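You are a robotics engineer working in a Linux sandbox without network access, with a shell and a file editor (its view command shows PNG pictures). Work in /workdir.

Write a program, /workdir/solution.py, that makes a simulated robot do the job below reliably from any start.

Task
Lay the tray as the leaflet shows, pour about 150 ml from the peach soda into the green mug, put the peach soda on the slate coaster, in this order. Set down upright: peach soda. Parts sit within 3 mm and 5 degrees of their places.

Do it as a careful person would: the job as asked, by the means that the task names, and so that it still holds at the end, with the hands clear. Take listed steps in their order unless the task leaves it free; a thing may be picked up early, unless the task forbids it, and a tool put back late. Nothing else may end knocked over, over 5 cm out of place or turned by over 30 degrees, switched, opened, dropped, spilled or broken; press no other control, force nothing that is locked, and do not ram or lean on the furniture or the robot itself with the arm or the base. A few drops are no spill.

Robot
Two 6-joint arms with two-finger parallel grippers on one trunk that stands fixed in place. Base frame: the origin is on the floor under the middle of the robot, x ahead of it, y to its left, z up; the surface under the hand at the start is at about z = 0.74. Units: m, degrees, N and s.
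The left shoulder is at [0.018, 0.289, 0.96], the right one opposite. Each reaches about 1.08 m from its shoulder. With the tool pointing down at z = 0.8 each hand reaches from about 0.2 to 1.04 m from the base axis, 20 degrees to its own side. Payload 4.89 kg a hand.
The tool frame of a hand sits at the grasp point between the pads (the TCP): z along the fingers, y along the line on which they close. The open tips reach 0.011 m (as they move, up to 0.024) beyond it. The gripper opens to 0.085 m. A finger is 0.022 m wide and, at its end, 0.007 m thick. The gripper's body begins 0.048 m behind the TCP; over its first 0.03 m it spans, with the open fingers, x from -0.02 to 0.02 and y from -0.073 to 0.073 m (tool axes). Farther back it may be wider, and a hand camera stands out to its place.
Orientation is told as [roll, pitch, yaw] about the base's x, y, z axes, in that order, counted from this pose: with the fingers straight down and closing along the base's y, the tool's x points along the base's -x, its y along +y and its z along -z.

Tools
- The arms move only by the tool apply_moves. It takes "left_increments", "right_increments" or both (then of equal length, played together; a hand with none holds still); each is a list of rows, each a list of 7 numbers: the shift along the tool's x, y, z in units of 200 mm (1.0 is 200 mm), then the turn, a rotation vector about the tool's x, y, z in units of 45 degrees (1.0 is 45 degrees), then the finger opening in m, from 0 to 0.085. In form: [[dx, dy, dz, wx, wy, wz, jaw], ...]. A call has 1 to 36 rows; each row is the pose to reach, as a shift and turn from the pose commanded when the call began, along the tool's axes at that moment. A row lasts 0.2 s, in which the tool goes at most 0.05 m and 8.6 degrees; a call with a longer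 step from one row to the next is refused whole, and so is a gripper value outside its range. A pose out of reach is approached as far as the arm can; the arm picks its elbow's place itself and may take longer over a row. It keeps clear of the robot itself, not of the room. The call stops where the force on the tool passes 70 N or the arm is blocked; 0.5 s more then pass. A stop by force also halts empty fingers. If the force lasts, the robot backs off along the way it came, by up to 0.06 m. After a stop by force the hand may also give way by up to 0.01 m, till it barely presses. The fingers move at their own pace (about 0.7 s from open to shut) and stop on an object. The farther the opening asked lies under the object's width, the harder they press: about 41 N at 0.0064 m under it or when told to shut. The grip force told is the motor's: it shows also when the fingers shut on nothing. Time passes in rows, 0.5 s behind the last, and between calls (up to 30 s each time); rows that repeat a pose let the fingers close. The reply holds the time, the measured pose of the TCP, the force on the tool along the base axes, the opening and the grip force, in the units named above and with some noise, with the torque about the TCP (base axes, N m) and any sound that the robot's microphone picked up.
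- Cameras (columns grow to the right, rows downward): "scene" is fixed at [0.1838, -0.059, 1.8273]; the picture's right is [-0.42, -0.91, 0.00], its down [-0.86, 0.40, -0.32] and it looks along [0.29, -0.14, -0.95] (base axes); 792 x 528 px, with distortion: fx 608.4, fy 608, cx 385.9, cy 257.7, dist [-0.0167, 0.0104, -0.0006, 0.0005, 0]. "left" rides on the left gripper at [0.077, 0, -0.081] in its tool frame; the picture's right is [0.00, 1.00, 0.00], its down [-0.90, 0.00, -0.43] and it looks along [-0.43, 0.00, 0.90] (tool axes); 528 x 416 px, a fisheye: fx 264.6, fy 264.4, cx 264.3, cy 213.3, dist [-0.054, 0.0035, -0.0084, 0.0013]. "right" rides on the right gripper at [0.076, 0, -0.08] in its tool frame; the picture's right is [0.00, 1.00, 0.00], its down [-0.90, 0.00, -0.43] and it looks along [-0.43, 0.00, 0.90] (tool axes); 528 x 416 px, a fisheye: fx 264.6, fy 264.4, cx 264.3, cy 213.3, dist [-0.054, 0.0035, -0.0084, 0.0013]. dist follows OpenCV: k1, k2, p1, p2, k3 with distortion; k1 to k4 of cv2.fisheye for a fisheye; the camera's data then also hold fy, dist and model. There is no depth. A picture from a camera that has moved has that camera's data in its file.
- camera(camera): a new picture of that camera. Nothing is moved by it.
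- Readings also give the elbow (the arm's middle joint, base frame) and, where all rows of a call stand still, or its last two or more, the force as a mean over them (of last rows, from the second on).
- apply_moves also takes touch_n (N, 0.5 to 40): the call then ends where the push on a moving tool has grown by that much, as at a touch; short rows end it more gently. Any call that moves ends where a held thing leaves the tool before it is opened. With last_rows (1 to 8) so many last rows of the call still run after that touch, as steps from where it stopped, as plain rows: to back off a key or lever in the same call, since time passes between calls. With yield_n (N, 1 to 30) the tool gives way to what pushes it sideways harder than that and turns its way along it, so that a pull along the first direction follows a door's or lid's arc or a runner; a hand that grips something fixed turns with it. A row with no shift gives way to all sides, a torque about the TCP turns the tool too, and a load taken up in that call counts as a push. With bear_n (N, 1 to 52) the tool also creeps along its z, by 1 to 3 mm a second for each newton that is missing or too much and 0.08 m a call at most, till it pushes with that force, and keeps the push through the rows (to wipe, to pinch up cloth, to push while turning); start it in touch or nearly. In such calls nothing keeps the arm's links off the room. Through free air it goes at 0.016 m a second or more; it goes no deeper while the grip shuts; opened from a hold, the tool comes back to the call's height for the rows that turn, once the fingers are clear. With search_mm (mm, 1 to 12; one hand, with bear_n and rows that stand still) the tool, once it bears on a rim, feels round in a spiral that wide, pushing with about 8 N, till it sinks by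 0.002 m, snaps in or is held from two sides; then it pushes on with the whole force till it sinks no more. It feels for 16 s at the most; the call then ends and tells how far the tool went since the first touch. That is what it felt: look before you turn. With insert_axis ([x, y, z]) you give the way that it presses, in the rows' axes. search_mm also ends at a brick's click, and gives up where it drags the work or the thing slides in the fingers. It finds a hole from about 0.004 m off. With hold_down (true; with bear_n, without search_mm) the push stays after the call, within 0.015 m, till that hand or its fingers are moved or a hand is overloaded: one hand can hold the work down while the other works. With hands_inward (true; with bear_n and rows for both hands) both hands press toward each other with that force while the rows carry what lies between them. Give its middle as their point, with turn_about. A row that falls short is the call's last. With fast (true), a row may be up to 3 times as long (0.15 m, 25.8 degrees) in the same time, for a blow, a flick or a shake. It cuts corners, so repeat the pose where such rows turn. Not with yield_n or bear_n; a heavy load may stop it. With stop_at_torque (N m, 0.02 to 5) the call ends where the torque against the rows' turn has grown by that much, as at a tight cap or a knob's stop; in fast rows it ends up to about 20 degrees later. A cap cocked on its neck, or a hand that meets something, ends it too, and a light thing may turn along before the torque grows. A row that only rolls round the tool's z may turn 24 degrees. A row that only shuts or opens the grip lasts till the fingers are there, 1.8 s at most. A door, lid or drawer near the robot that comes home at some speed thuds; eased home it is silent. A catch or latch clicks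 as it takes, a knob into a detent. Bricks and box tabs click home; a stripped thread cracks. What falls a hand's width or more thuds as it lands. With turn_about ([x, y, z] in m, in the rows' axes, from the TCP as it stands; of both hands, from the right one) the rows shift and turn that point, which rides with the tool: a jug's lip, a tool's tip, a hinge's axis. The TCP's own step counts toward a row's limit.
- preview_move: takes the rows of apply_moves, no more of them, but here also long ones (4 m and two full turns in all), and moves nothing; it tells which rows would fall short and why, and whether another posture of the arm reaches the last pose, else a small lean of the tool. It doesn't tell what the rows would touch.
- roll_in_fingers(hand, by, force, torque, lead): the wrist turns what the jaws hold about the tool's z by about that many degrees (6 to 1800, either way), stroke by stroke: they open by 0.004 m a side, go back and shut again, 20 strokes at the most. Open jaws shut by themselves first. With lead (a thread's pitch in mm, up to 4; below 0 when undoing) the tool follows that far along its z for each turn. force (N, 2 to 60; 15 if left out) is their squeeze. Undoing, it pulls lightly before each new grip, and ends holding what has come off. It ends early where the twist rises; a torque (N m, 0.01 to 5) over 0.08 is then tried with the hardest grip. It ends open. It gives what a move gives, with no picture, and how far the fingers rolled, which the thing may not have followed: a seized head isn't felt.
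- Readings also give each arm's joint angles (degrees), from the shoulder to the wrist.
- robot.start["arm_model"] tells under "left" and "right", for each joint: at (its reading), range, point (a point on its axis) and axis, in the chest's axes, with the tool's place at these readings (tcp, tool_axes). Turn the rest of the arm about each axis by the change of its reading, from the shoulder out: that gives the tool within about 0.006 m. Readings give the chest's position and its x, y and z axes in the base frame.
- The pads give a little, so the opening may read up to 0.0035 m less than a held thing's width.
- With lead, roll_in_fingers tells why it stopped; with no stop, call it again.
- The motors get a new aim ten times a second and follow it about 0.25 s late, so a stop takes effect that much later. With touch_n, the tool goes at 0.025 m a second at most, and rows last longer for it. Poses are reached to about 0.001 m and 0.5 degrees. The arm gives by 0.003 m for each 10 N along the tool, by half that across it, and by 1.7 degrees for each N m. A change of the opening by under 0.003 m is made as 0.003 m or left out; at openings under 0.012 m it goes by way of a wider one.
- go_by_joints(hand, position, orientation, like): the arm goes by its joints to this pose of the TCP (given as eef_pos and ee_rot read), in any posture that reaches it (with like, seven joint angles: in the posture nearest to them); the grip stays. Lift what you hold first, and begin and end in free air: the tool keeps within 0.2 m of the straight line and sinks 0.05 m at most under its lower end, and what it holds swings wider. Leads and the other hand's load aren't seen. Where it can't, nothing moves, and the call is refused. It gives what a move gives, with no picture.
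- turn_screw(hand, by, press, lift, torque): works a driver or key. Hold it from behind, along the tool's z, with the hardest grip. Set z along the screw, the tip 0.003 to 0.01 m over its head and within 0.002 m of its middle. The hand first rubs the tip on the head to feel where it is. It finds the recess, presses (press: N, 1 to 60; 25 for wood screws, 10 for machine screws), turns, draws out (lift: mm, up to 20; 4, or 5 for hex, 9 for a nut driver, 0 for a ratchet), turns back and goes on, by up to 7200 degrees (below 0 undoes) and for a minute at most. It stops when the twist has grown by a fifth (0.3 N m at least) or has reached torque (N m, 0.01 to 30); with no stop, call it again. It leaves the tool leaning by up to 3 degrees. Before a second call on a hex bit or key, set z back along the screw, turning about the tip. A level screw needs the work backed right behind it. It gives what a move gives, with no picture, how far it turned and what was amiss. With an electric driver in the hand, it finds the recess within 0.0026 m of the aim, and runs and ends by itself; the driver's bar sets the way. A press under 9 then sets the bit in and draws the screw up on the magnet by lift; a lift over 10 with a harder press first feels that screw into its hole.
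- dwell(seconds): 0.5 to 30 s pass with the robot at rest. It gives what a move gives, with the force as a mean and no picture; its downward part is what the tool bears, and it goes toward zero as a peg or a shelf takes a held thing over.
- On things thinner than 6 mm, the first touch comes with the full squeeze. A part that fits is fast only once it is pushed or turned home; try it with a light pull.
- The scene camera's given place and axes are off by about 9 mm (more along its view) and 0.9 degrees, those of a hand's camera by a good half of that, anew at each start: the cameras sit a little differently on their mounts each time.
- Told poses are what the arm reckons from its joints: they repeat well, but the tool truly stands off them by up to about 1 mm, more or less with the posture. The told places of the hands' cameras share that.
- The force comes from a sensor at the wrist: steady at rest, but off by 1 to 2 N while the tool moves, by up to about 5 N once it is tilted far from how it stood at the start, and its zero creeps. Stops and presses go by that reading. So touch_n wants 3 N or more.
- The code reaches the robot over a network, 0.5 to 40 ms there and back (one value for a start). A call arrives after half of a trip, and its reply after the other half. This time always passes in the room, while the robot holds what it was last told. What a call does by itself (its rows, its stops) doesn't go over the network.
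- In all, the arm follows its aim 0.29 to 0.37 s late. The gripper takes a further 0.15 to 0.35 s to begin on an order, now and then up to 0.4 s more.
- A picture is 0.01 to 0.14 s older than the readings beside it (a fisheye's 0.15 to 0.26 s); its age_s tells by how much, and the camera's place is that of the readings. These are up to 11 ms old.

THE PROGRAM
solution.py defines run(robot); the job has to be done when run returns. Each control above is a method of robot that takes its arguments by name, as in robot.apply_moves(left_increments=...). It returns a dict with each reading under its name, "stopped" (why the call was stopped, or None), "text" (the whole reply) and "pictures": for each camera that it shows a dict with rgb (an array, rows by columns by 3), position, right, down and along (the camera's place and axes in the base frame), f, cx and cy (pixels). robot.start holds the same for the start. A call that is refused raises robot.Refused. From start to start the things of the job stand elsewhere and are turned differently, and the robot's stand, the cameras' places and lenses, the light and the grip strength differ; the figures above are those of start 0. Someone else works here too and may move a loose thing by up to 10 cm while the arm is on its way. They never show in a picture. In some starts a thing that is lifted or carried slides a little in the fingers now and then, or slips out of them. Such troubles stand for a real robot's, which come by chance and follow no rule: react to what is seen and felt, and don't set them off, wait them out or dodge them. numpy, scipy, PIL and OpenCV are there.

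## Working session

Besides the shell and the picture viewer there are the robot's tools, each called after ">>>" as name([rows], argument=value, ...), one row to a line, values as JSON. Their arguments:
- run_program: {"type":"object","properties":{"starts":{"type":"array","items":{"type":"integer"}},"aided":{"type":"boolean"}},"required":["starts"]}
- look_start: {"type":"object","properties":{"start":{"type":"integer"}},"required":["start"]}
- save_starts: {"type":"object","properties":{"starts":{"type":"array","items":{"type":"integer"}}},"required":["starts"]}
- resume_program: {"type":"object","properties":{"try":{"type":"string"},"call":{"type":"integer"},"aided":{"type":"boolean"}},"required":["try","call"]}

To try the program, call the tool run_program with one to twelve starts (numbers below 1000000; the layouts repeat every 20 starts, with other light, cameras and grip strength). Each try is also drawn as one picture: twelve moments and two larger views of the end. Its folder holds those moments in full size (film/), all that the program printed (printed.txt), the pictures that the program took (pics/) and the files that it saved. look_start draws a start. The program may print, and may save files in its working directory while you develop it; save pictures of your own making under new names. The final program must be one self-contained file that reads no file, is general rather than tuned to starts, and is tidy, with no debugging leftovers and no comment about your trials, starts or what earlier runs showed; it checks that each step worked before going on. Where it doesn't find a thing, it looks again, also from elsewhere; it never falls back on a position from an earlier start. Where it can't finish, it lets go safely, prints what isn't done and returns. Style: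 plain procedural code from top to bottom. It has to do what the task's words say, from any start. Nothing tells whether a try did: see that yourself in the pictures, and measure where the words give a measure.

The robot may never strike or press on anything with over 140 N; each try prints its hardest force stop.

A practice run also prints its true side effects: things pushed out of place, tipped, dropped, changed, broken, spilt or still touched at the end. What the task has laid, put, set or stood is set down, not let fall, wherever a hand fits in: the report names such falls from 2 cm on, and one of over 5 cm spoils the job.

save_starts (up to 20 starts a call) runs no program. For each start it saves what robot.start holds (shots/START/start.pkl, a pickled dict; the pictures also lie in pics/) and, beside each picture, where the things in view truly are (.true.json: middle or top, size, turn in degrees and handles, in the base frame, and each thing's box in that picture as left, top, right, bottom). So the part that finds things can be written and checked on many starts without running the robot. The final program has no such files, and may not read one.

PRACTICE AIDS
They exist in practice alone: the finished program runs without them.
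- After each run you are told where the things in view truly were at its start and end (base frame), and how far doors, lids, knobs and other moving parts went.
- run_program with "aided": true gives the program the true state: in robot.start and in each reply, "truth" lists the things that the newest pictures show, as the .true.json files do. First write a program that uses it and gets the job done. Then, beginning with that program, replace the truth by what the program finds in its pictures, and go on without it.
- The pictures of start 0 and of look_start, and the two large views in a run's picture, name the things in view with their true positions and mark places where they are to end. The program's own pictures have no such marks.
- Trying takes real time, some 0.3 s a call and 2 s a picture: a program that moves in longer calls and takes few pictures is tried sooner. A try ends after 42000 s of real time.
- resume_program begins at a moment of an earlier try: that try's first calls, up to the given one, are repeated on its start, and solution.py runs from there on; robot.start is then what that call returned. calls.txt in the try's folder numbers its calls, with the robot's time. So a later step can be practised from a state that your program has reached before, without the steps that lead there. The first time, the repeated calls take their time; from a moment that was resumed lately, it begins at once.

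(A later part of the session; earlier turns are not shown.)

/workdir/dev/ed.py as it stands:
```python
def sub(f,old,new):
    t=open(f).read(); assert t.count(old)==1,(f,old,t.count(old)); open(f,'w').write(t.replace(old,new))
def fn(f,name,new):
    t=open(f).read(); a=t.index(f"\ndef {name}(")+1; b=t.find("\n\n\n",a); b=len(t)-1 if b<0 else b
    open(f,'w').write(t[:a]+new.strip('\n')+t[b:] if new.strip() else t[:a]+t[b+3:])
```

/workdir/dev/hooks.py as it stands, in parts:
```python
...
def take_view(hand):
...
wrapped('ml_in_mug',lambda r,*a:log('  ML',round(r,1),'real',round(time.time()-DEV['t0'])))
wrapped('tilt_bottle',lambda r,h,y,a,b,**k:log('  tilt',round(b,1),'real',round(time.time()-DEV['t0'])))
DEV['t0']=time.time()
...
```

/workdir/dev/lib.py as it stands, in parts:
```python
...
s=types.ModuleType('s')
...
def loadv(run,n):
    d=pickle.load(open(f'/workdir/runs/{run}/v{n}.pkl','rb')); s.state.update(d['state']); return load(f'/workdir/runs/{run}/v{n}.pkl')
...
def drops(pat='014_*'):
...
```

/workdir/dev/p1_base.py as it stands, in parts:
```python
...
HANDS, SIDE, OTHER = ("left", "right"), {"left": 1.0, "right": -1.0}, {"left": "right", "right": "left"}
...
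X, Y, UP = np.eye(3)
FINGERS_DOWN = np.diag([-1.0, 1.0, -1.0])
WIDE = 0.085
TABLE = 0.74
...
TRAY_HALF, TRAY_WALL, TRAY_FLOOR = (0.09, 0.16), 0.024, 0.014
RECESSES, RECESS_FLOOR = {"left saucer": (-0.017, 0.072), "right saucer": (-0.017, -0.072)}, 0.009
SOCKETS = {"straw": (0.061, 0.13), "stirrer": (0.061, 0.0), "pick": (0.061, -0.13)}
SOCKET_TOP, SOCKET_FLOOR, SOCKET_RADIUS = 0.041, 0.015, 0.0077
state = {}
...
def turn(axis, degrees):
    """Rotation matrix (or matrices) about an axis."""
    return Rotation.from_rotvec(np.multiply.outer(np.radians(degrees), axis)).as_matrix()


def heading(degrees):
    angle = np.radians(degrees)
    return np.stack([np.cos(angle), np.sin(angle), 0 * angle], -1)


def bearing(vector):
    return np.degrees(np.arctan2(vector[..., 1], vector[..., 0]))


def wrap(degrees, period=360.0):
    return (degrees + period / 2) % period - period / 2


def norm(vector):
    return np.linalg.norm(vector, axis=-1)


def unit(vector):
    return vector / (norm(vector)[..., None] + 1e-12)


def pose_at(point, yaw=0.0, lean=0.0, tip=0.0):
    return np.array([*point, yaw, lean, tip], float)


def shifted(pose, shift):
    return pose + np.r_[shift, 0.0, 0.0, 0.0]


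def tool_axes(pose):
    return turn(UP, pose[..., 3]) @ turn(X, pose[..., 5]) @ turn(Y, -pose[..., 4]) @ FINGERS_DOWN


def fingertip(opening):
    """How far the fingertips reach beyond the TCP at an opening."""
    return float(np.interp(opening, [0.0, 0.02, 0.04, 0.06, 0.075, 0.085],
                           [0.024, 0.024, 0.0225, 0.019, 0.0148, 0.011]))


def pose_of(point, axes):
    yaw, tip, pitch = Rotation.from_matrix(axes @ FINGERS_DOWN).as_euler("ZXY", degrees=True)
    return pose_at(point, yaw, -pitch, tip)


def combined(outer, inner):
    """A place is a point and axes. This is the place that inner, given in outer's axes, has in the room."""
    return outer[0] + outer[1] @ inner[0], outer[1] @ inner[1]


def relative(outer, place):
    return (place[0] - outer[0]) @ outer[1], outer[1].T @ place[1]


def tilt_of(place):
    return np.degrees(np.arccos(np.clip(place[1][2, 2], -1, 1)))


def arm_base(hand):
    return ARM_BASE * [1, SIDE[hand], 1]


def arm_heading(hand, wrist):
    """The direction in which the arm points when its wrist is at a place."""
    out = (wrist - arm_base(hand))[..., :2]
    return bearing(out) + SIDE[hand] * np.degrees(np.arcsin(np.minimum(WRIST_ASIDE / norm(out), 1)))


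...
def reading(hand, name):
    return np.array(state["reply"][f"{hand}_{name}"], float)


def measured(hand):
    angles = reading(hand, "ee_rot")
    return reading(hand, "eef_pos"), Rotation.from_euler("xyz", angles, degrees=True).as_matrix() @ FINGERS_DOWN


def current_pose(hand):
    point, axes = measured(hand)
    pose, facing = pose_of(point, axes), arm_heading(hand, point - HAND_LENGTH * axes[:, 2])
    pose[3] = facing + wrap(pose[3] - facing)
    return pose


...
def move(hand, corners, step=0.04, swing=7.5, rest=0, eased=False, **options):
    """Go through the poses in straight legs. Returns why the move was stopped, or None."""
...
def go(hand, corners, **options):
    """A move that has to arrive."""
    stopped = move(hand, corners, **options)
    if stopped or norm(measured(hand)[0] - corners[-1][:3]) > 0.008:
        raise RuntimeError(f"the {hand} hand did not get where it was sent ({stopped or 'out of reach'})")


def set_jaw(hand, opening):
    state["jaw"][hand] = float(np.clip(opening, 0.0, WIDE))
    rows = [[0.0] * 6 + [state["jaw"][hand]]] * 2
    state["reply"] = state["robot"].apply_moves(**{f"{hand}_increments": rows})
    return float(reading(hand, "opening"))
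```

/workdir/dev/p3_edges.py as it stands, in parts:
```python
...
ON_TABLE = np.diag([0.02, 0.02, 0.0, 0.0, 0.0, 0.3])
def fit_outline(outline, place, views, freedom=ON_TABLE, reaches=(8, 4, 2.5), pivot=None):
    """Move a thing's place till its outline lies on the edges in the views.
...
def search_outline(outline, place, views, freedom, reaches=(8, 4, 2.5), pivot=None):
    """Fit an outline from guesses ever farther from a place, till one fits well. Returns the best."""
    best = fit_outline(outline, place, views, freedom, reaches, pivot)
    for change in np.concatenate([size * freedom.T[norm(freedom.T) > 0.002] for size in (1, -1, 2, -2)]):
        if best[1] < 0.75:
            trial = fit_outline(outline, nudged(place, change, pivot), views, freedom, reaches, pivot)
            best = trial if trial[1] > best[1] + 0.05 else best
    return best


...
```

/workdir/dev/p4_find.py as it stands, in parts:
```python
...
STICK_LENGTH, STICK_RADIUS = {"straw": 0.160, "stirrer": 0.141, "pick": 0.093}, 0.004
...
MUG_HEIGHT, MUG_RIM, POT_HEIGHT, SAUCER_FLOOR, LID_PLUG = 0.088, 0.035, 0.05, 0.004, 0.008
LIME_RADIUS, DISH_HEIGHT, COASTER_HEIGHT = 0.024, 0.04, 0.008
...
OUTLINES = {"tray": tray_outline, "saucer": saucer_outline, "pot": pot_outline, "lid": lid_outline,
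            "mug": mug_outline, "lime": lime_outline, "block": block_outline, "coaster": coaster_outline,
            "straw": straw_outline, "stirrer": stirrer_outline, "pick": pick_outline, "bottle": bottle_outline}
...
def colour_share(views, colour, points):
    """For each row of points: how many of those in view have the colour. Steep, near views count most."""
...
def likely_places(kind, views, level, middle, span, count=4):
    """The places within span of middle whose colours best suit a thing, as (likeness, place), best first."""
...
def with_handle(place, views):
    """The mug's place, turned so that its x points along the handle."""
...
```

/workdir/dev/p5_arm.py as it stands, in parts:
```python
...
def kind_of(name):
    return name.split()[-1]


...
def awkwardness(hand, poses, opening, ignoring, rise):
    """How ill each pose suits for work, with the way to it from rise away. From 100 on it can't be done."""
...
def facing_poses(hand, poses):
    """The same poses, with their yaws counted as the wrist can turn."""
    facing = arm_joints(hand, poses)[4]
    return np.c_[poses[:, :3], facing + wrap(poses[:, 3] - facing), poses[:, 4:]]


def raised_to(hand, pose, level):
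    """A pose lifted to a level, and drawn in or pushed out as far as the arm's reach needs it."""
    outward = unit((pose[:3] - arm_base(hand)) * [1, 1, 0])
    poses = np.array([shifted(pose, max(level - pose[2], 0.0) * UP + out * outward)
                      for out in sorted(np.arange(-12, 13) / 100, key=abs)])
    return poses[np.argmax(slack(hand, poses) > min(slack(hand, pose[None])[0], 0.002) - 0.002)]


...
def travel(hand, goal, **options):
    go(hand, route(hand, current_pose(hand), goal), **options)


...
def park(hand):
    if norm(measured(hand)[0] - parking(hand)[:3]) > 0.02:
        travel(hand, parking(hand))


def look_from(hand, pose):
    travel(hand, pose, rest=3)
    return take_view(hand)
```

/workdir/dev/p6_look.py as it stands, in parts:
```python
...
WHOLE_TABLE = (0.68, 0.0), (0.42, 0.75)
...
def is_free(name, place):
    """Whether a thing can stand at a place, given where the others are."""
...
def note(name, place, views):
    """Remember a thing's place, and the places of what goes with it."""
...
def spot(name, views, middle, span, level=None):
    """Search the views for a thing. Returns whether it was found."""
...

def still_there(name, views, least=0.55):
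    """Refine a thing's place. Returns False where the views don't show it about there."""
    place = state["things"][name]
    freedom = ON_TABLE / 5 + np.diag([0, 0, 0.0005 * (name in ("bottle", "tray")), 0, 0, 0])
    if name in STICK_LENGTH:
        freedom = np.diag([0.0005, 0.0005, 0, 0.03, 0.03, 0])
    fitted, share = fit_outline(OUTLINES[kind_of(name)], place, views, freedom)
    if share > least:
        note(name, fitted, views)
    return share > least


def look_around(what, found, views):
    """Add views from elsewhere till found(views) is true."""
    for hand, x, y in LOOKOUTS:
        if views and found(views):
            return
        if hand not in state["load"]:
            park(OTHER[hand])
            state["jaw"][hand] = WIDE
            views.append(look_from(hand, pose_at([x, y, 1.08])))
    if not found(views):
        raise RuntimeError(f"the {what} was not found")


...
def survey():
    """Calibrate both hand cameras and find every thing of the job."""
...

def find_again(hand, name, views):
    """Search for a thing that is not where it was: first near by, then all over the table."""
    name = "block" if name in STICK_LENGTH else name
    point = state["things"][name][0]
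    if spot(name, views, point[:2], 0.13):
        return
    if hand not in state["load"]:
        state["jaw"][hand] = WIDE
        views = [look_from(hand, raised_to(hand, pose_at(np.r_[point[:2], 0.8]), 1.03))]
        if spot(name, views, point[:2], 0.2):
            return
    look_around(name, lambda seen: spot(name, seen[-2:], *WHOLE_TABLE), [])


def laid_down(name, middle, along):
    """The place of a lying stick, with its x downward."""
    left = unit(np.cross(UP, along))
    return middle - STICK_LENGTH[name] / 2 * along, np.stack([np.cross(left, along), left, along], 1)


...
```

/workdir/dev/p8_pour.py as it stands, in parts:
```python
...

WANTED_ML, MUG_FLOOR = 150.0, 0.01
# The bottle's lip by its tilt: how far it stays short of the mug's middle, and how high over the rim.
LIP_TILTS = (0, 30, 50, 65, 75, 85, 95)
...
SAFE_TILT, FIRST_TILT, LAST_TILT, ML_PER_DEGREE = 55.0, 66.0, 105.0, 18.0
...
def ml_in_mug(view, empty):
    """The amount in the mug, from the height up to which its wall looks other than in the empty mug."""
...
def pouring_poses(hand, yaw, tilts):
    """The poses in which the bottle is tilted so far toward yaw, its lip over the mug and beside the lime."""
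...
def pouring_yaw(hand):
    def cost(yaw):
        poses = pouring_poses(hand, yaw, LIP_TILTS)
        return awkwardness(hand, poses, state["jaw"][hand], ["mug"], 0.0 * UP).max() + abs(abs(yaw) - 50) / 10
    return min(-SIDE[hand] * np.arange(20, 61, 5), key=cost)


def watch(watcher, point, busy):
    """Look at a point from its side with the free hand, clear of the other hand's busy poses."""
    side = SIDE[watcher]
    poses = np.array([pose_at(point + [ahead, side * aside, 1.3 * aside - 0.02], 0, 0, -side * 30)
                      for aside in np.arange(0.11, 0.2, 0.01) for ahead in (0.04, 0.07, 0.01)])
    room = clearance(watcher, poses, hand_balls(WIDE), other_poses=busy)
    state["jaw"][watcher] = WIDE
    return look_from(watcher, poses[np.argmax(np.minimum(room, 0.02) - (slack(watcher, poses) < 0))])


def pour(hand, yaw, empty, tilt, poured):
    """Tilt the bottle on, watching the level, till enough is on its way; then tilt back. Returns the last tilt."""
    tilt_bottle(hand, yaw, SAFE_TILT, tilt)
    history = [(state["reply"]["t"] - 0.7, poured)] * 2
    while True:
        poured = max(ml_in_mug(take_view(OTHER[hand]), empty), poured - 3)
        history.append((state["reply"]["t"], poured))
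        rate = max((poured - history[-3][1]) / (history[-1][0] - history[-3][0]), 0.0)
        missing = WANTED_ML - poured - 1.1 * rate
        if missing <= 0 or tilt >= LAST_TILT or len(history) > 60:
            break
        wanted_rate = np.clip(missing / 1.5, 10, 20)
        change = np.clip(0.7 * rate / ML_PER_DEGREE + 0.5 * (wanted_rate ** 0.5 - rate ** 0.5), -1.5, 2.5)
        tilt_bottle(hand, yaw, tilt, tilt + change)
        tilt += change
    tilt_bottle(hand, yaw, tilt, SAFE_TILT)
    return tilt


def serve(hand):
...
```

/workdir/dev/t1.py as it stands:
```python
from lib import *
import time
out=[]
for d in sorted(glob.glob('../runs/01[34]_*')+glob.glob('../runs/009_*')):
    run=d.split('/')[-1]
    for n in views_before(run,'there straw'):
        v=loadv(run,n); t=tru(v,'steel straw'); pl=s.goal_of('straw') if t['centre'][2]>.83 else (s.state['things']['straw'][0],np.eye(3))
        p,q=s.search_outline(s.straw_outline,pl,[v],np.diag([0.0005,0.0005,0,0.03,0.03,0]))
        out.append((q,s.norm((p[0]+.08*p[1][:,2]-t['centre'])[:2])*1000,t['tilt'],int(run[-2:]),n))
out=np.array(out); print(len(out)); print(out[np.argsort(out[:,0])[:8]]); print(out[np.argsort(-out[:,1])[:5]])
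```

```bash
cd /workdir/dev; export OMP_NUM_THREADS=1; mkdir -p bak2; cp p*_*.py hooks.py bak2/; cat > e1.py <<'E'
from ed import *
# ---- p6: move the fallen-thing search behind the grips
t=open('p6_look.py').read(); open('p6_look.py','w').write(t[:t.index('def laid_down')])
fn('p6_look.py','still_there','''
def still_there(name, views, least=0.55):
    """Refine a thing's place. Returns False where the views don't show it about there."""
    outline, place = OUTLINES[kind_of(name)], state["things"][name]
    if name in STICK_LENGTH and not is_lying(place):
        place, share = search_outline(outline, place, views, np.diag([0.0005, 0.0005, 0, 0.03, 0.03, 0]))
    else:
        rise = np.diag([0, 0, 0.0005 * (name in ("bottle", "tray")), 0, 0, 0])
        place, share = fit_outline(outline, place, views, ON_TABLE / 5 + rise)
    found = share > (0.45 if name in STICK_LENGTH else least)
    if found:
        note(name, place, views)
    return found
''')
fn('p6_look.py','find_again','''
def find_again(hand, name, views):
    """Search for a thing that has been moved: first near by, then all over the table."""
    name = "block" if name in STICK_LENGTH else name
    point = state["things"][name][0]
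    if spot(name, views, point[:2], 0.13):
        return
    if hand not in state["load"] and spot(name, [look_down(hand, point)], point[:2], 0.2):
        return
    look_around(name, lambda seen: spot(name, seen[-2:], *WHOLE_TABLE), [])
''')
sub('p6_look.py','''            park(OTHER[hand])
            state["jaw"][hand] = WIDE
            views.append(look_from(hand, pose_at([x, y, 1.08])))''','''            views.append(look_down(hand, (x, y), 1.08))''')
fn('p5_arm.py','look_from','''
def look_from(hand, pose):
    state["jaw"][hand] = WIDE
    travel(hand, pose, rest=3)
    return take_view(hand)


def look_down(hand, point, level=1.03, yaw=0.0):
    """A view from above a point, or from as near to that as the hand gets."""
    park(OTHER[hand])
    return look_from(hand, raised_to(hand, pose_at([*point[:2], 0.8], yaw), level))
''')
sub('p1_base.py','''def arm_base(hand):''','''def is_lying(place):
    return tilt_of(place) > 45


def arm_base(hand):''')
sub('p3_edges.py','best[1] < 0.75','best[1] < 0.68')
E
python3 e1.py; python3 t1.py | tail -13; cat > p7_lay.py <<'E'
# ---------------------------------------------------------------- choosing a grip

# For each kind: its width in the jaws; the openings before and in the grip; the height of the pinch on
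# it and the pinch's distance from the fingertips; how deep it sinks into its seat, and how much of that
# may seem to be missing; the hand's yaws relative to it; the turns that make no difference to it; the
# leans of the hand to choose from.
Grip = namedtuple("Grip", "width wide tight height depth seat play yaws turns leans")
ALL_ROUND, FROM_ABOVE = tuple(range(0, 360, 15)), (0, 15, 30)
GRIPS = {"saucer": Grip(0.078, WIDE, 0.073, 0.012, 0.006, 0.005, 0.002, ALL_ROUND, ALL_ROUND, (0, 15)),
         "mug": Grip(0.0735, WIDE, 0.067, 0.078, 0.018, 0.012, 0.005, (165, 180, 195), (0,), FROM_ABOVE),
         "pot": Grip(0.062, WIDE, 0.056, 0.037, 0.015, 0.012, 0.005, ALL_ROUND, ALL_ROUND, FROM_ABOVE),
         "lime": Grip(0.0067, 0.035, 0.0063, 0.014, 0.009, 0.024, 0.006, (0, 180), (0, 180), FROM_ABOVE),
         "lid": Grip(0.016, 0.045, 0.011, 0.025, 0.008, 0.008, 0.004, ALL_ROUND, ALL_ROUND, (0, 15)),
         "straw": Grip(0.008, 0.035, 0.003, 0.147, 0.018, 0.026, 0.012, ALL_ROUND, ALL_ROUND, FROM_ABOVE),
         "stirrer": Grip(0.018, 0.04, 0.013, 0.132, 0.015, 0.026, 0.012, ALL_ROUND, ALL_ROUND, FROM_ABOVE),
         "pick": Grip(0.015, 0.04, 0.010, 0.084, 0.012, 0.026, 0.012, ALL_ROUND, ALL_ROUND, FROM_ABOVE),
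         "bottle": Grip(0.0575, WIDE, 0.051, 0.088, 0.015, 0.0, 0.015, ALL_ROUND, ALL_ROUND, (65,))}
# Lean and yaw, in a lying stick's axes, of the grips from which the hand can stand it up.
LYING_GRIPS = ((45, [0]), (55, [0]), (65, [0]), (75, [0]), (-65, [180]), (-75, [180]))
BASES = {"mug": ("left saucer", SAUCER_FLOOR * UP), "pot": ("right saucer", SAUCER_FLOOR * UP),
         "lime": ("mug", MUG_RIM * X + MUG_HEIGHT * UP), "lid": ("pot", (POT_HEIGHT - LID_PLUG) * UP),
         "bottle": ("coaster", COASTER_HEIGHT * UP)}


def goal_of(name):
    """The place where a thing is to end."""
    things = state["things"]
    tray = things["tray"]
    if name in RECESSES:
        return combined(tray, (np.r_[RECESSES[name], RECESS_FLOOR], np.eye(3)))
    if name in SOCKETS:
        return combined(tray, (np.r_[SOCKETS[name], SOCKET_FLOOR], np.eye(3)))
    base, offset = BASES[name]
    point = (things[base][0] + goal_of(base)[0]) / 2 if base in RECESSES else things[base][0]
    return point + tray[1] @ offset, tray[1] @ turn(UP, 90.0 * (name == "mug"))


def grip_poses(hand, name, place, yaws, lean):
    """Poses in which a hand grips a thing at a place, for yaws and a lean counted in the thing's own axes.

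    A lying stick is pinched with the pads' lower corners.
    """
    grip, (point, axes), (cosine, sine, _) = GRIPS[kind_of(name)], place, heading(abs(lean))
    pinch = point + (grip.height + 0.008 * sine * (grip.depth < 0.01)) * axes[:, 2]
    from_tip = -grip.depth * UP
    if is_lying(place):
        from_tip = np.sign(lean) * (cosine * grip.width / 2 - 0.011) * X - sine * grip.width / 2 * UP
    elif tilt_of(place) < 8:
        axes = turn(UP, bearing(axes[:, 0]))
    tools = axes @ turn(UP, yaws) @ turn(Y, -lean) @ FINGERS_DOWN
    return facing_poses(hand, np.array([pose_of(pinch - tool @ (fingertip(grip.width) * UP + from_tip), tool)
                                        for tool in tools]))


def way_out(name, poses):
    """The shift that takes open fingers well clear of a thing."""
    return 0.125 * UP - 0.03 * tool_axes(poses)[..., 2] if name == "bottle" else 0.085 * UP


def seats_of(name):
    """A thing itself and what it sits in: the fingers clear these by the way it is gripped."""
    seats = {"mug": ["left saucer"], "pot": ["right saucer"], "lime": ["dish", "mug"], "lid": ["pot"]}
    return name, *seats.get(name, [])


def grip_costs(hand, name, poses):
    return awkwardness(hand, poses, GRIPS[kind_of(name)].wide, seats_of(name), way_out(name, poses))


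def plan_grip(name, place, blocked=()):
    """The cost, hand, lean and yaw that suit best both to take a thing and to set it down."""
    grip, options = GRIPS[kind_of(name)], []
    ways = LYING_GRIPS if is_lying(place) else [(lean, grip.yaws) for lean in grip.leans]
    for hand in HANDS:
        for lean, yaws in ways:
            poses = grip_poses(hand, name, place, yaws, lean)
            setting = grip_costs(hand, name, grip_poses(hand, name, goal_of(name), ALL_ROUND, lean))
            for yaw, pose, cost in zip(yaws, poses, grip_costs(hand, name, poses)):
                cost += min(setting[(yaw + spin) % 360 // 15] for spin in grip.turns)
                cost += sum(10 for tried in blocked if abs(wrap(pose[3] - tried[3], 180)) + 2 * abs(pose[4] - tried[4]) < 35)
                cost += 0.12 * (abs(lean) - ways[0][0]) + 4 * (name == "bottle" and hand == "left")
                options.append((cost, hand, lean, yaw))
    return min(options)


# ---------------------------------------------------------------- finding what has fallen

def middle_of(name, place):
    """The middle of a stick; the foot of any other thing."""
    return place[0] + STICK_LENGTH.get(name, 0.0) / 2 * place[1][:, 2]


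def laid_down(name, middle, along):
    """The place of a lying stick, with its x downward."""
    left = unit(np.cross(UP, along))
    return middle - STICK_LENGTH[name] / 2 * along, np.stack([np.cross(left, along), left, along], 1)


def fallen_guesses(name, views, middle, span):
    """Places where the colours in the views suit a thing that has fallen on the table or the tray."""
    guesses = []
    for level in TABLE + np.array([0.0, TRAY_FLOOR, TRAY_WALL]):
        for _, (point, axes) in likely_places(kind_of(name), views, level, middle, span, count=3):
            if name == "pick":
                guesses += [laid_down(name, point + 0.005 * UP - 0.038 * along, along)
                            for along in heading(bearing(axes[:, 0]) + np.arange(0, 360, 20))]
            elif name in STICK_LENGTH:
                guesses.append(laid_down(name, point + 0.005 * UP, axes[:, 0]))
            else:
                guesses.append(with_handle((point, axes), views)[0] if name == "mug" else (point, axes))
    return [guess for guess in guesses if is_free(name, guess)]


def fit_fallen(name, guess, views):
    """Fit a thing's outline at any height and slope. Returns the place and how well it fits."""
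    outline = OUTLINES[kind_of(name)]
    place, share = fit_outline(outline, guess, views, np.diag([0.005, 0.005, 0.01, 0.12, 0.12, 0.15]),
                               (9, 6, 4, 2.5), middle_of(name, guess))
    if is_lying(place) and name in STICK_LENGTH:
        place = laid_down(name, middle_of(name, place), place[1][:, 2])
        shaft = place[0] + np.outer(np.linspace(0, STICK_LENGTH[name]), place[1][:, 2])
        share *= shaft[:, 2].min() > TABLE - 0.002 and (name != "straw" or colour_share(views, "steel", shaft[None])[0] > 0.2)
    elif tilt_of(place) < 8:
        upright = place[0], turn(UP, bearing(place[1][:, 0]))
        place, share = fit_outline(outline, upright, views, ON_TABLE + np.diag([0, 0, 0.005, 0, 0, 0]))
    return place, share * is_free(name, place)


def best_fallen(name, guesses, views, least):
    fits = sorted([fit_fallen(name, guess, views) for guess in guesses], key=lambda fit: -fit[1])
    return fits[0][0] if fits[0][1] > least else None


def views_round(point):
    """Views of a point from three sides, taken by the nearer hand."""
    hand = min(HANDS, key=lambda side: norm(point - arm_base(side)))
    return [look_down(hand, point - 0.035 * heading(yaw), yaw=yaw)
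            for yaw in arm_heading(hand, point) + np.array([-115, 0, 115])]


def find_fallen(hand, name):
    """Find a thing that has left a hand, however it lies now."""
    things, left_at = state["things"], measured(hand)[0]
    known = [things.pop(name), goal_of(name)]

    def found(seen):
        place = best_fallen(name, known + fallen_guesses(name, seen[-1:], *WHOLE_TABLE), seen[-1:], 0.5)
        if place:
            middle = middle_of(name, place)
            views = views_round(middle)
            place = best_fallen(name, [place, *known, *fallen_guesses(name, views, middle[:2], 0.2)], views, 0.56)
        if place:
            things[name] = place
        return bool(place)

    look_around(name, found, [look_down(hand, left_at)])
    if name == "straw" and is_lying(things[name]):
        both_ways = things[name], laid_down(name, middle_of(name, things[name]), -things[name][1][:, 2])
        things[name] = min(both_ways, key=lambda place: (plan_grip(name, place)[0] >= 100, norm(place[0] - left_at)))


# ---------------------------------------------------------------- taking

def follow_block(views):
    """Refine the block's place, and with it the places of the sticks in it."""
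    things = state["things"]
    block, share = fit_outline(block_outline, things["block"], views, ON_TABLE / 5)
    if share > 0.5:
        for name in set(STICK_LENGTH) - set(state["taken"]):
            things[name] = combined(block, relative(things["block"], things[name]))
        things["block"] = block


def close_in(name, blocked):
    """Bring a hand up to a thing till two views in a row show it there. Returns the hand and its grip pose."""
    things = state["things"]
    for _ in range(5):
        cost, hand, lean, yaw = plan_grip(name, things[name], blocked)
        if cost >= 100:
            raise RuntimeError(f"no hand can bring the {name} to its place")
        park(OTHER[hand])
        state["jaw"][hand], planned = GRIPS[kind_of(name)].wide, things[name][0]
        pose = grip_poses(hand, name, things[name], [yaw], lean)[0]
        travel(hand, shifted(pose, way_out(name, pose)), rest=3)
        for nearer in (True, False):
            views = [take_view(hand)]
            if name in STICK_LENGTH and name not in state["taken"]:
                follow_block(views)
            if not still_there(name, views):
                if name in state["taken"]:
                    find_fallen(hand, name)
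                else:
                    find_again(hand, name, views)
                break
            if norm(things[name][0] - planned) > 0.02:
                break
            pose = grip_poses(hand, name, things[name], [yaw], lean)[0]
            if not nearer:
                return hand, pose
            go(hand, [shifted(pose, way_out(name, pose) * 0.6)], rest=3)
    raise RuntimeError(f"the {name} could not be seen from close by")


def between_pads(hand, name):
    """A thing's place in the tool's axes once the pads have centred it."""
    point, axes = relative(measured(hand), state["things"][name])
    height, flat = GRIPS[kind_of(name)].height, np.array([1.0, 0.0, 1.0])
    up = unit(axes[:, 2] * flat)
    left = unit(np.cross(up, {"mug": axes[:, 0], "lime": axes[:, 0] * flat}.get(name, np.cross(Y, up))))
    return (point + height * axes[:, 2]) * flat - height * up, np.stack([np.cross(left, up), left, up], 1)


def is_holding(hand, name):
    return reading(hand, "grip_force") > 0.6 and abs(reading(hand, "opening") - GRIPS[kind_of(name)].width) < 0.0045


def squeeze(hand, name):
    """Shut the jaws on a thing. The lime's grip is so light that the jaws may stop short of it at first."""
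    grip = GRIPS[kind_of(name)]
    set_jaw(hand, grip.tight)
    for _ in range(12):
        if name != "lime" or reading(hand, "grip_force") > 1.4:
            return
        set_jaw(hand, grip.width + 0.007)
        set_jaw(hand, grip.tight)


def take(name):
    """Grip a thing and lift it clear. Returns the hand that holds it."""
    grip, blocked = GRIPS[kind_of(name)], []
    for _ in range(4):
        hand, pose = close_in(name, blocked)
        for _ in range(2):
            touched = move(hand, [shifted(pose, way_out(name, pose) / 2), pose], step=0.005, touch_n=6)
            short = measured(hand)[0][2] - pose[2]
            if not touched or short < 0.003:
                go(hand, [shifted(pose, (short + 0.001) * UP) if touched else pose], rest=1)
                squeeze(hand, name)
                break
        if is_holding(hand, name):
            state["load"][hand] = name, between_pads(hand, name)
            state["taken"][name] = pose
            go(hand, [shifted(pose, (0.02 + grip.seat) * UP)], step=0.012)
            return hand
        blocked.append(pose)
        set_jaw(hand, grip.wide)
        go(hand, [shifted(pose, way_out(name, pose))], step=0.02)
    raise RuntimeError(f"the {name} could not be gripped")


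def follow_bottle(hand, view):
    """See whether the bottle has slid or turned between the pads."""
    place, closing, still = combined(view["tool"], state["load"][hand][1]), view["tool"][1][:, 1], np.zeros(3)
    across, _, up = place[1].T
    freedom = np.array([np.r_[0.004 * up, still], np.r_[0.001 * closing, still], np.r_[0.0005 * across, still],
                        np.r_[still, 0.12 * closing], np.r_[still, 0.002 * across]]).T
    seen, share = search_outline(held_bottle_outline, place, [view], freedom, (14, 6, 2.5),
                                 place[0] + GRIPS["bottle"].height * up)
    point, axes = relative(place, seen)
    if share > 0.5 and (abs(point[2]) > 0.003 or tilt_of((point, axes)) > 2.5):
        change = point * [1, 0, 1], turn(Y, np.degrees(np.arcsin(axes[0, 2])))
        state["load"][hand] = "bottle", combined(state["load"][hand][1], change)


def follow_slide(hand, view):
    """See whether a low thing has slid down in the fingers."""
    name, held = state["load"][hand]
    place, closing, still = combined(view["tool"], held), view["tool"][1][:, 1], np.zeros(3)
    freedom = np.array([np.r_[0.004 * UP, still], np.r_[0.001 * closing, still],
                        np.r_[still, 0.02 * closing * (name != "lime")], np.r_[still, 0.03 * UP * (name == "mug")]]).T
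    height = GRIPS[kind_of(name)].height
    pinch = place[0] + height * place[1][:, 2]
    (point, axes), share = fit_outline(OUTLINES[kind_of(name)], place, [view], freedom, (12, 5, 2.5), pinch)
    slide = point + height * axes[:, 2] - pinch
    if share > 0.45 and slide[2] < -0.0015:
        state["load"][hand] = name, relative(view["tool"], (point - (slide @ closing) * closing, axes))


def check_load(hand):
    """Make sure that the hand still holds its thing, and see how. Returns the view that this took."""
    name, view = state["load"][hand][0], take_view(hand)
    if not is_holding(hand, name):
        raise RuntimeError(f"the {name} has slipped out of the fingers")
    if name == "bottle":
        follow_bottle(hand, view)
    elif name not in STICK_LENGTH:
        follow_slide(hand, view)
    return view


# ---------------------------------------------------------------- setting down

def pose_for(hand, goal, yaw):
    """The pose near a yaw in which the hand has its load at a goal."""
    name, (point, axes) = state["load"][hand]
    pose = pose_of(goal[0], goal[1] @ axes.T)
    pose[3] = yaw + wrap(pose[3] - yaw, 360 / len(GRIPS[kind_of(name)].turns))
    return shifted(pose, -tool_axes(pose) @ point)


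def best_yaw(hand, goal):
    name = state["load"][hand][0]
    poses = facing_poses(hand, np.array([pose_for(hand, goal, yaw) for yaw in GRIPS[kind_of(name)].turns]))
    return poses[np.argmin(grip_costs(hand, name, poses) + np.abs(poses[:, 3] - current_pose(hand)[3]) / 300), 3]


def check_seat(hand, name, views):
    """Refine the place where a thing is to go. Returns False if that has been moved away."""
    things, base = state["things"], "coaster" if name == "bottle" else "tray"
    before = things[base]
    if not still_there(base, views, 0.3):
        find_again(hand, base, views)
        return False
    if name == "bottle" and norm(things[base][0] - before[0]) < 0.012:
        things[base] = before  # this flat view tells less than the one from above did
    if name == "lime":
        still_there("mug", views)
    return True


def lower(hand, pose, play):
    """Lower the load till it touches, and dab round that spot till it sinks into its seat. Returns whether it did."""
    name = state["load"][hand][0]
    seat, deepest = GRIPS[kind_of(name)].seat, -0.002 if name == "lime" else -0.008
    move(hand, [np.r_[pose[:2], measured(hand)[0][2], pose[3:]], shifted(pose, (seat + 0.005) * UP)], step=0.004, touch_n=4)
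    for count in range(1, 25 if name in STICK_LENGTH else 9):
        aim = shifted(pose, 0.0013 * np.sqrt(count - 1) * heading(137.5 * count))
        if count > 1:
            clear = np.r_[0.0, 0.0, max(measured(hand)[0][2] - pose[2], seat) + 0.004]
            go(hand, [np.r_[measured(hand)[0][:2], pose[2] + clear[2], pose[3:]], shifted(aim, clear)])
        move(hand, [shifted(aim, deepest * UP)], step=0.002, touch_n=4)
        if not is_holding(hand, name):
            raise RuntimeError(f"the {name} has slipped out of the fingers")
        if measured(hand)[0][2] - pose[2] < play:
            return True
    return False


def let_go(hand):
    """Open the fingers where the load stands and draw them clear."""
    name, held = state["load"].pop(hand)
    state["things"][name] = combined(measured(hand), held)
    set_jaw(hand, GRIPS[kind_of(name)].wide)
    pose = current_pose(hand)
    go(hand, [shifted(pose, way_out(name, pose))], step=0.025, rest=3)


def set_down(hand):
    """Carry the load to its place, seat it there and let go."""
    name = state["load"][hand][0]
    grip = GRIPS[kind_of(name)]
    for leeway in (1.0, 1.25, 1.5, 1.75):
        yaw, above = best_yaw(hand, goal_of(name)), (grip.seat + 0.025) * UP
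        travel(hand, shifted(pose_for(hand, goal_of(name), yaw), above), rest=3, eased=name == "bottle")
        if not check_seat(hand, name, [check_load(hand)]):
            continue
        if lower(hand, pose_for(hand, goal_of(name), yaw), leeway * grip.play):
            let_go(hand)
            point, axes = state["things"][name]
            state["things"][name] = np.r_[point[:2], goal_of(name)[0][2]], turn(UP, bearing(axes[:, 0]))
            return
        go(hand, [shifted(current_pose(hand), 0.025 * UP)], step=0.02)
    raise RuntimeError(f"the {name} does not go into its place")


def misplacement(hand, name):
    """Look how far a thing that was set down is from its place, in parts of what is allowed."""
    things = state["things"]
    if name == "bottle":
        views = [look_down(hand, things[name][0], 1.05)]
    elif name in STICK_LENGTH and abs(current_pose(hand)[4]) > 35:
        views = [look_down(hand, things[name][0], things[name][0][2] + STICK_LENGTH[name] + 0.09)]
    else:
        views = [take_view(hand)]
    still_there("coaster" if name == "bottle" else "tray", views, 0.3)
    if name in STICK_LENGTH:
        things[name] = goal_of(name)
    if not still_there(name, views, 0.4):
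        find_fallen(hand, name)
    place = relative(goal_of(name), things[name])
    turned = abs(wrap(bearing(place[1][:, 0]), 180)) if name in ("mug", "lime") else 0.0
    return max(norm(middle_of(name, place)[:2]) / (0.007 if name == "bottle" else 0.003), turned / 5, tilt_of(place) / 7)


def straighten(hand, name):
    """Stand a stick that leans in its socket upright, by shutting the jaws on it along its lean."""
    grip, yaw = GRIPS[name], current_pose(hand)[3]
    along = bearing(state["things"][name][1][:, 2]) + 90
    poses = grip_poses(hand, name, goal_of(name), ALL_ROUND, 0)
    costs = grip_costs(hand, name, poses)
    pose = poses[np.argmin(costs + np.abs(wrap(poses[:, 3] - along, 180)) / 5 + np.abs(poses[:, 3] - yaw) / 200)]
    if costs.min() < 100:
        state["jaw"][hand] = grip.wide
        travel(hand, shifted(pose, 0.06 * UP))
        if not move(hand, [pose], step=0.005, touch_n=5):
            set_jaw(hand, grip.width - 0.002)
            set_jaw(hand, grip.width + 0.004)
            set_jaw(hand, grip.wide)
        go(hand, [shifted(pose, 0.06 * UP)], step=0.02, rest=3)


def bring(name):
    """Take a thing to its place, and again where it does not sit well."""
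    for allowed in (0.42 if name in RECESSES else 0.6, 0.7, 0.85, 1.0):
        hand = next(iter(state["load"]), None) or take(name)
        set_down(hand)
        error = misplacement(hand, name)
        for _ in range(8 * (name in STICK_LENGTH)):
            if 0.65 < error < 2:
                straighten(hand, name)
                error = misplacement(hand, name)
        if error < (1.0 if name in STICK_LENGTH else allowed):
            state["laid"].add(name)
            return
    raise RuntimeError(f"the {name} does not stay at its place")


E
cat > e1.py <<'E'
from ed import *
fn('p8_pour.py','pour','''
def pour(hand, yaw, empty, tilt, poured):
    """Tilt the bottle on, watching the level, till the mug holds enough; then tilt back. Returns the last tilt."""
    tilt_bottle(hand, yaw, tilt)
    history = [(state["reply"]["t"] - 0.8, poured)] * 2
    while True:
        check_load(hand)
        poured = max(ml_in_mug(take_view(OTHER[hand]), empty), poured - 3)
        history.append((state["reply"]["t"], poured))
        rate = max((poured - history[-3][1]) / (history[-1][0] - history[-3][0]), 0.0)
        missing = WANTED_ML + 1.5 - poured
        if missing <= 0.45 * rate or tilt >= LAST_TILT or len(history) > 60:
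            break
        wanted_rate = np.clip((missing - 1.1 * rate) / 1.5, 10, 20)
        tilt += np.clip(0.75 * rate / ML_PER_DEGREE + 0.5 * (wanted_rate ** 0.5 - rate ** 0.5), -1.5, 2.5)
        tilt_bottle(hand, yaw, tilt)
    tilt_bottle(hand, yaw, SAFE_TILT)
    return tilt
''')
fn('p8_pour.py','tilt_bottle','''
def tilt_bottle(hand, yaw, tilt, rest=0):
    start = tilt_of(combined(measured(hand), state["load"][hand][1]))
    tilts = np.linspace(start, tilt, 2 + int(abs(tilt - start) / 7))[1:]
    go(hand, pouring_poses(hand, yaw, tilts), step=0.049, swing=8.4, rest=rest)
''')
sub('p8_pour.py','''    state["jaw"][watcher] = WIDE
''','')
fn('p8_pour.py','serve','''
def serve(name):
    """Take the bottle and pour the wanted amount into the mug."""
    hand = take(name)
    yaw, watcher = pouring_yaw(hand), OTHER[hand]
    travel(hand, pouring_poses(hand, yaw, [0])[0], eased=True)
    view = watch(watcher, state["things"]["mug"][0] + MUG_HEIGHT * UP, pouring_poses(hand, yaw, LIP_TILTS))
    if not still_there("mug", [view], 0.4):
        raise RuntimeError("the mug is not under the bottle")
    try:
        check_load(hand)
        tilt_bottle(hand, yaw, SAFE_TILT, rest=2)
        check_load(hand)
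        tilt_bottle(hand, yaw, SAFE_TILT)
        empty, tilt, poured = take_view(watcher), FIRST_TILT, 0.0
        for _ in range(3):
            if poured < WANTED_ML - 15:
                tilt = pour(hand, yaw, empty, tilt, poured) - 3
                poured = ml_in_mug(take_view(watcher), empty)
            if poured < WANTED_ML - 15:
                state["reply"] = state["robot"].dwell(seconds=FOAM_SECONDS)
                poured = ml_in_mug(take_view(watcher), empty)
    finally:
        if is_holding(hand, name):
            tilt_bottle(hand, yaw, 0)
    print(f"About {poured:.0f} ml are in the mug.")
    if poured < 0.7 * WANTED_ML:
        raise RuntimeError("too little soda came out of the bottle")
    park(watcher)
''')
sub('p8_pour.py','WANTED_ML, MUG_FLOOR = 150.0, 0.01','WANTED_ML, MUG_FLOOR, FOAM_SECONDS = 150.0, 0.01, 10.0')
E
python3 e1.py; cat > p9_run.py <<'E'
# ---------------------------------------------------------------- the job

def despite_slips(work, name):
    """Do some work with a thing. Where that slips out of the fingers, find it and begin again."""
    for _ in range(4):
        try:
            return work(name)
        except RuntimeError:
            emptied = [hand for hand in state["load"] if not is_holding(hand, name)]
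            if not emptied:
                raise
        print(f"The {name} slipped out of the fingers.")
        state["load"].clear()
        find_fallen(emptied[0], name)
    raise RuntimeError(f"the {name} keeps slipping out of the fingers")


def put_back(hand):
    """Set what a hand holds down where it was taken from."""
    name = state["load"][hand][0]
    pose = state["taken"][name]
    park(OTHER[hand])
    travel(hand, shifted(pose, (GRIPS[kind_of(name)].seat + 0.025) * UP), eased=True)
    lower(hand, pose, GRIPS[kind_of(name)].play + 0.005)
    let_go(hand)


def run(robot):
    state.clear()
    state.update(robot=robot, reply=robot.start, things={}, load={}, taken={}, laid=set(),
                 jaw=dict.fromkeys(HANDS, WIDE), mount={hand: np.zeros(6) for hand in HANDS})
    parts = "left saucer", "right saucer", "mug", "pot", "lime", "lid", "straw", "stirrer", "pick"
    steps = [(f"lay the {name}", bring, name) for name in parts]
    steps += [("pour the soda", serve, "bottle"), ("put the bottle on the coaster", bring, "bottle")]
    try:
        survey()
        while steps:
            despite_slips(*steps[0][1:])
            steps.pop(0)
        print("The tray is laid, the soda is poured and the bottle stands on the coaster.")
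    except (RuntimeError, robot.Refused) as trouble:
        print(f"Stopped, as {trouble}. Not done: {', '.join(step[0] for step in steps)}.")
    try:
        for hand in list(state["load"]):
            put_back(hand)
        for hand in HANDS:
            park(hand)
    except (RuntimeError, robot.Refused) as trouble:
        print(f"The hands stay where they are, as {trouble}.")
E
cat t_plan.py; cat > t5.py <<'E'
from lib import *
for run,n,name,t in drops():
    if name=='lime': continue
    V=[loadv(run,k) for k in (n-2,n-1,n)]
    p=s.best_fallen(name,[s.goal_of(name)]+s.fallen_guesses(name,V,V[0]['tool'][0][:2],0.25),V,.56)
    if not p: print(run[-2:],name,'none',t['tilt']); continue
    r=s.plan_grip(name,p); r2=s.plan_grip(name,s.laid_down(name,s.middle_of(name,p),-p[1][:,2])) if name=='straw' else ''
    pickle.dump((name,p,dict(s.state)),open(f'/tmp/f_{run[-2:]}_{name[-4:]}.pkl','wb'))
    print(run[-2:],name,(s.middle_of(name,p)-t['centre'])*1000,round(r[0]),r[1:],r2 and (round(r2[0]),r2[1:]))
E
python3 t5.py
```

```text
[[ 0.5   0.68  0.   46.   34.  ]
 [ 0.56  0.94  3.   49.   39.  ]
 [ 0.56  0.89  2.   54.   36.  ]
 [ 0.56  0.89  0.   60.   36.  ]
 [ 0.56  0.98  0.   60.   34.  ]
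 [ 0.62  0.71  2.   54.   41.  ]
 [ 0.62  0.82  2.   54.   38.  ]
 [ 0.62  0.96  0.   46.   33.  ]]
[[ 0.88  2.76  0.   55.   40.  ]
 [ 0.75  1.96  0.   55.   37.  ]
 [ 0.88  1.94  0.   55.   38.  ]
 [ 0.69  1.87  0.   52.   37.  ]
 [ 0.75  1.84  0.   58.   36.  ]]
# offline kinematic dry run of the planner on true places of all layouts
from lib import *
import json,time
NM={'pot':'olive pot','lid':'olive pot lid','mug':'green mug','lime':'lime slice','block':'straw block','coaster':'slate coaster','bottle':'peach soda','tray':'drinks tray','straw':'steel straw','stirrer':'stirrer','pick':'olive pick','leaflet':'leaflet'}
def setpose(h,p): s.state['reply'].update({h+'_eef_pos':p[:3],h+'_ee_rot':s.Rotation.from_matrix(s.tool_axes(p)@s.FINGERS_DOWN).as_euler('xyz',degrees=True)})
def trav(h,p):
    r=s.route(h,s.current_pose(h),p); setpose(h,p); return f"{r[0][2]*100:.0f}"+'v'*(len(r)>3)
for d in sorted(glob.glob('../runs/00[56]_*'))[int(sys.argv[1])::2]:
    T=truths([load(f'{d}/{h}{k}.pkl') for k in range(4) for h in s.HANDS]); th={}
    for k,n in NM.items():
        t=[t for t in T if t['name']==n][0]; c=np.array(t['centre']); y=t['yaw']
        if k=='mug': c-=.0175*s.heading(y)
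        if k in('leaflet','block','tray'): y+=90
        if k=='leaflet': c+=s.turn(s.UP,y)@[-0.064,-0.151,0]
        if k!='lime': c[2]=t['foot_top_z'][0]
        th[k]=(c,s.turn(s.UP,y if k in('mug','lime','leaflet','block','tray') else 0))
    th['right saucer'],th['left saucer']=[(np.r_[t['centre'][:2],.74],np.eye(3)) for t in sorted([t for t in load(f'{d}/right0.pkl')['truth'] if 'saucer' in t['name']],key=lambda t:t['centre'][1])]
    s.state.update(things=th,load={},taken=set(),laid=set(),jaw=dict.fromkeys(s.HANDS,.085),reply={})
    for h in s.HANDS: setpose(h,s.parking(h))
    line=d[-2:]; t0=time.time()
    try:
      for n in ["left saucer","right saucer","mug","pot","lime","lid","straw","stirrer","pick","bottle"]:
        h,lean,yaw=s.plan_grip(n,[]); g=s.GRIPS[s.kind_of(n)]; trav(s.OTHER[h],s.parking(s.OTHER[h]))
        p=s.grip_poses(h,n,th[n],[yaw],lean)[0]; c1=s.grip_costs(h,n,th[n],lean,s.seats_of(n))[yaw//15]
        trav(h,s.shifted(p,s.way_out(n,p))); setpose(h,p); s.state['load'][h]=n,s.between_pads(h,n); s.state['jaw'][h]=g.tight; setpose(h,s.shifted(p,(.02+g.seat)*s.UP))
        x=''
        if n=='bottle':
            y=s.pouring_yaw(h); x=f" pour {y:.0f} z"+trav(h,s.pouring_poses(h,y,[0])[0]); s.look_from=lambda hh,pp:trav(hh,pp)+str((pp[:3]-th['mug'][0])*100)
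            x+=' w'+s.watch(s.OTHER[h],th['mug'][0]+.088*s.UP,s.pouring_poses(h,y,s.LIP_TILTS))
        q=s.pose_for(h,s.goal_of(n),s.best_yaw(h,s.goal_of(n))); c2=s.awkwardness(h,q[None],g.wide,s.seats_of(n),s.way_out(n,q[None]))[0]
        z=trav(h,s.shifted(q,(g.seat+.025)*s.UP)); th[n]=s.goal_of(n); s.state['load'].pop(h); setpose(h,s.shifted(q,s.way_out(n,q)))
        if n=='bottle' or lean or max(c1,c2)>3: line+=f" | {n[:4]} {h[0]}{lean} {p[3]:.0f}>{q[3]:.0f} c{c1:.0f},{c2:.0f} z{z}{x}"
    except RuntimeError as e: line+=f' FAIL {n} {e}'
    print(line,f'{time.time()-t0:.0f}s')
60 pot [ -0.53   0.31 -25.4 ] 1 ('left', 0, 315) 
60 straw [ -2.92 -33.2   -3.95] 17 ('left', 45, 0) (19, ('right', 45, 0))
60 stirrer [0.04 0.55 0.57] 19 ('right', -65, 180) 
60 pick none 0
61 right saucer [-0.61  0.36 -5.49] 5 ('left', 0, 255) 
61 straw [-0.49  0.58  0.62] 101 ('right', 45, 0) (101, ('right', 45, 0))
61 stirrer [0.96 1.41 0.12] 22 ('left', 65, 0) 
61 pick [-0.7   0.91  3.62] 101 ('right', 45, 0) 
62 right saucer [ 0.39 -1.75 -6.26] 2 ('left', 0, 270) 
62 straw none 0
62 stirrer [ 0.   -0.73  0.55] 103 ('left', -65, 180) 
62 pick [-1.96 -0.6   6.39] 101 ('right', 45, 0) 
63 right saucer [ 1.68 -0.57 -5.65] 2 ('right', 0, 15) 
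63 mug [-12.22 -12.82 -43.51] 2 ('left', 0, 195) 
63 straw [-0.44 -0.26  0.13] 2 ('left', 45, 0) (10, ('left', 45, 0))
63 stirrer [-0.76 -0.15  2.21] 4 ('left', 45, 0) 
63 pick [-0.44  0.23  0.41] 101 ('left', 45, 0) 
64 lid [  0.94  -1.15 -16.52] 2 ('left', 0, 285) 
64 straw [ 0.66 -0.7  -0.58] 105 ('left', 65, 0) (101, ('left', 45, 0))
64 stirrer [-0.79 -0.57  1.56] 101 ('right', 45, 0) 
64 pick [ 0.26 -1.33  2.96] 101 ('left', 45, 0) 
65 lid [  0.57  -0.42 -17.7 ] 1 ('left', 0, 300) 
65 straw none 0
65 stirrer [-0.26 -0.09  2.48] 101 ('left', 45, 0) 
65 pick [-0.56  0.73 -0.07] 201 ('left', 45, 0) 
66 pot [  0.15   0.46 -24.79] 1 ('left', 0, 0) 
66 straw [ 0.84  0.35 -1.7 ] 101 ('left', 45, 0) (100, ('left', 45, 0))
66 stirrer [-0.64 -0.34  0.02] 11 ('left', 55, 0) 
66 pick [-0.4  -0.18  4.55] 20 ('left', 45, 0) 
67 lid [  1.21  -0.68 -15.99] 0 ('right', 0, 345) 
67 straw [ -2.36 -13.77  -3.32] 101 ('left', 45, 0) (11, ('left', 55, 0))
67 stirrer [26.62  0.86  1.73] 102 ('left', 45, 0) 
67 pick [-0.98  0.18  1.13] 101 ('left', 45, 0) 
```

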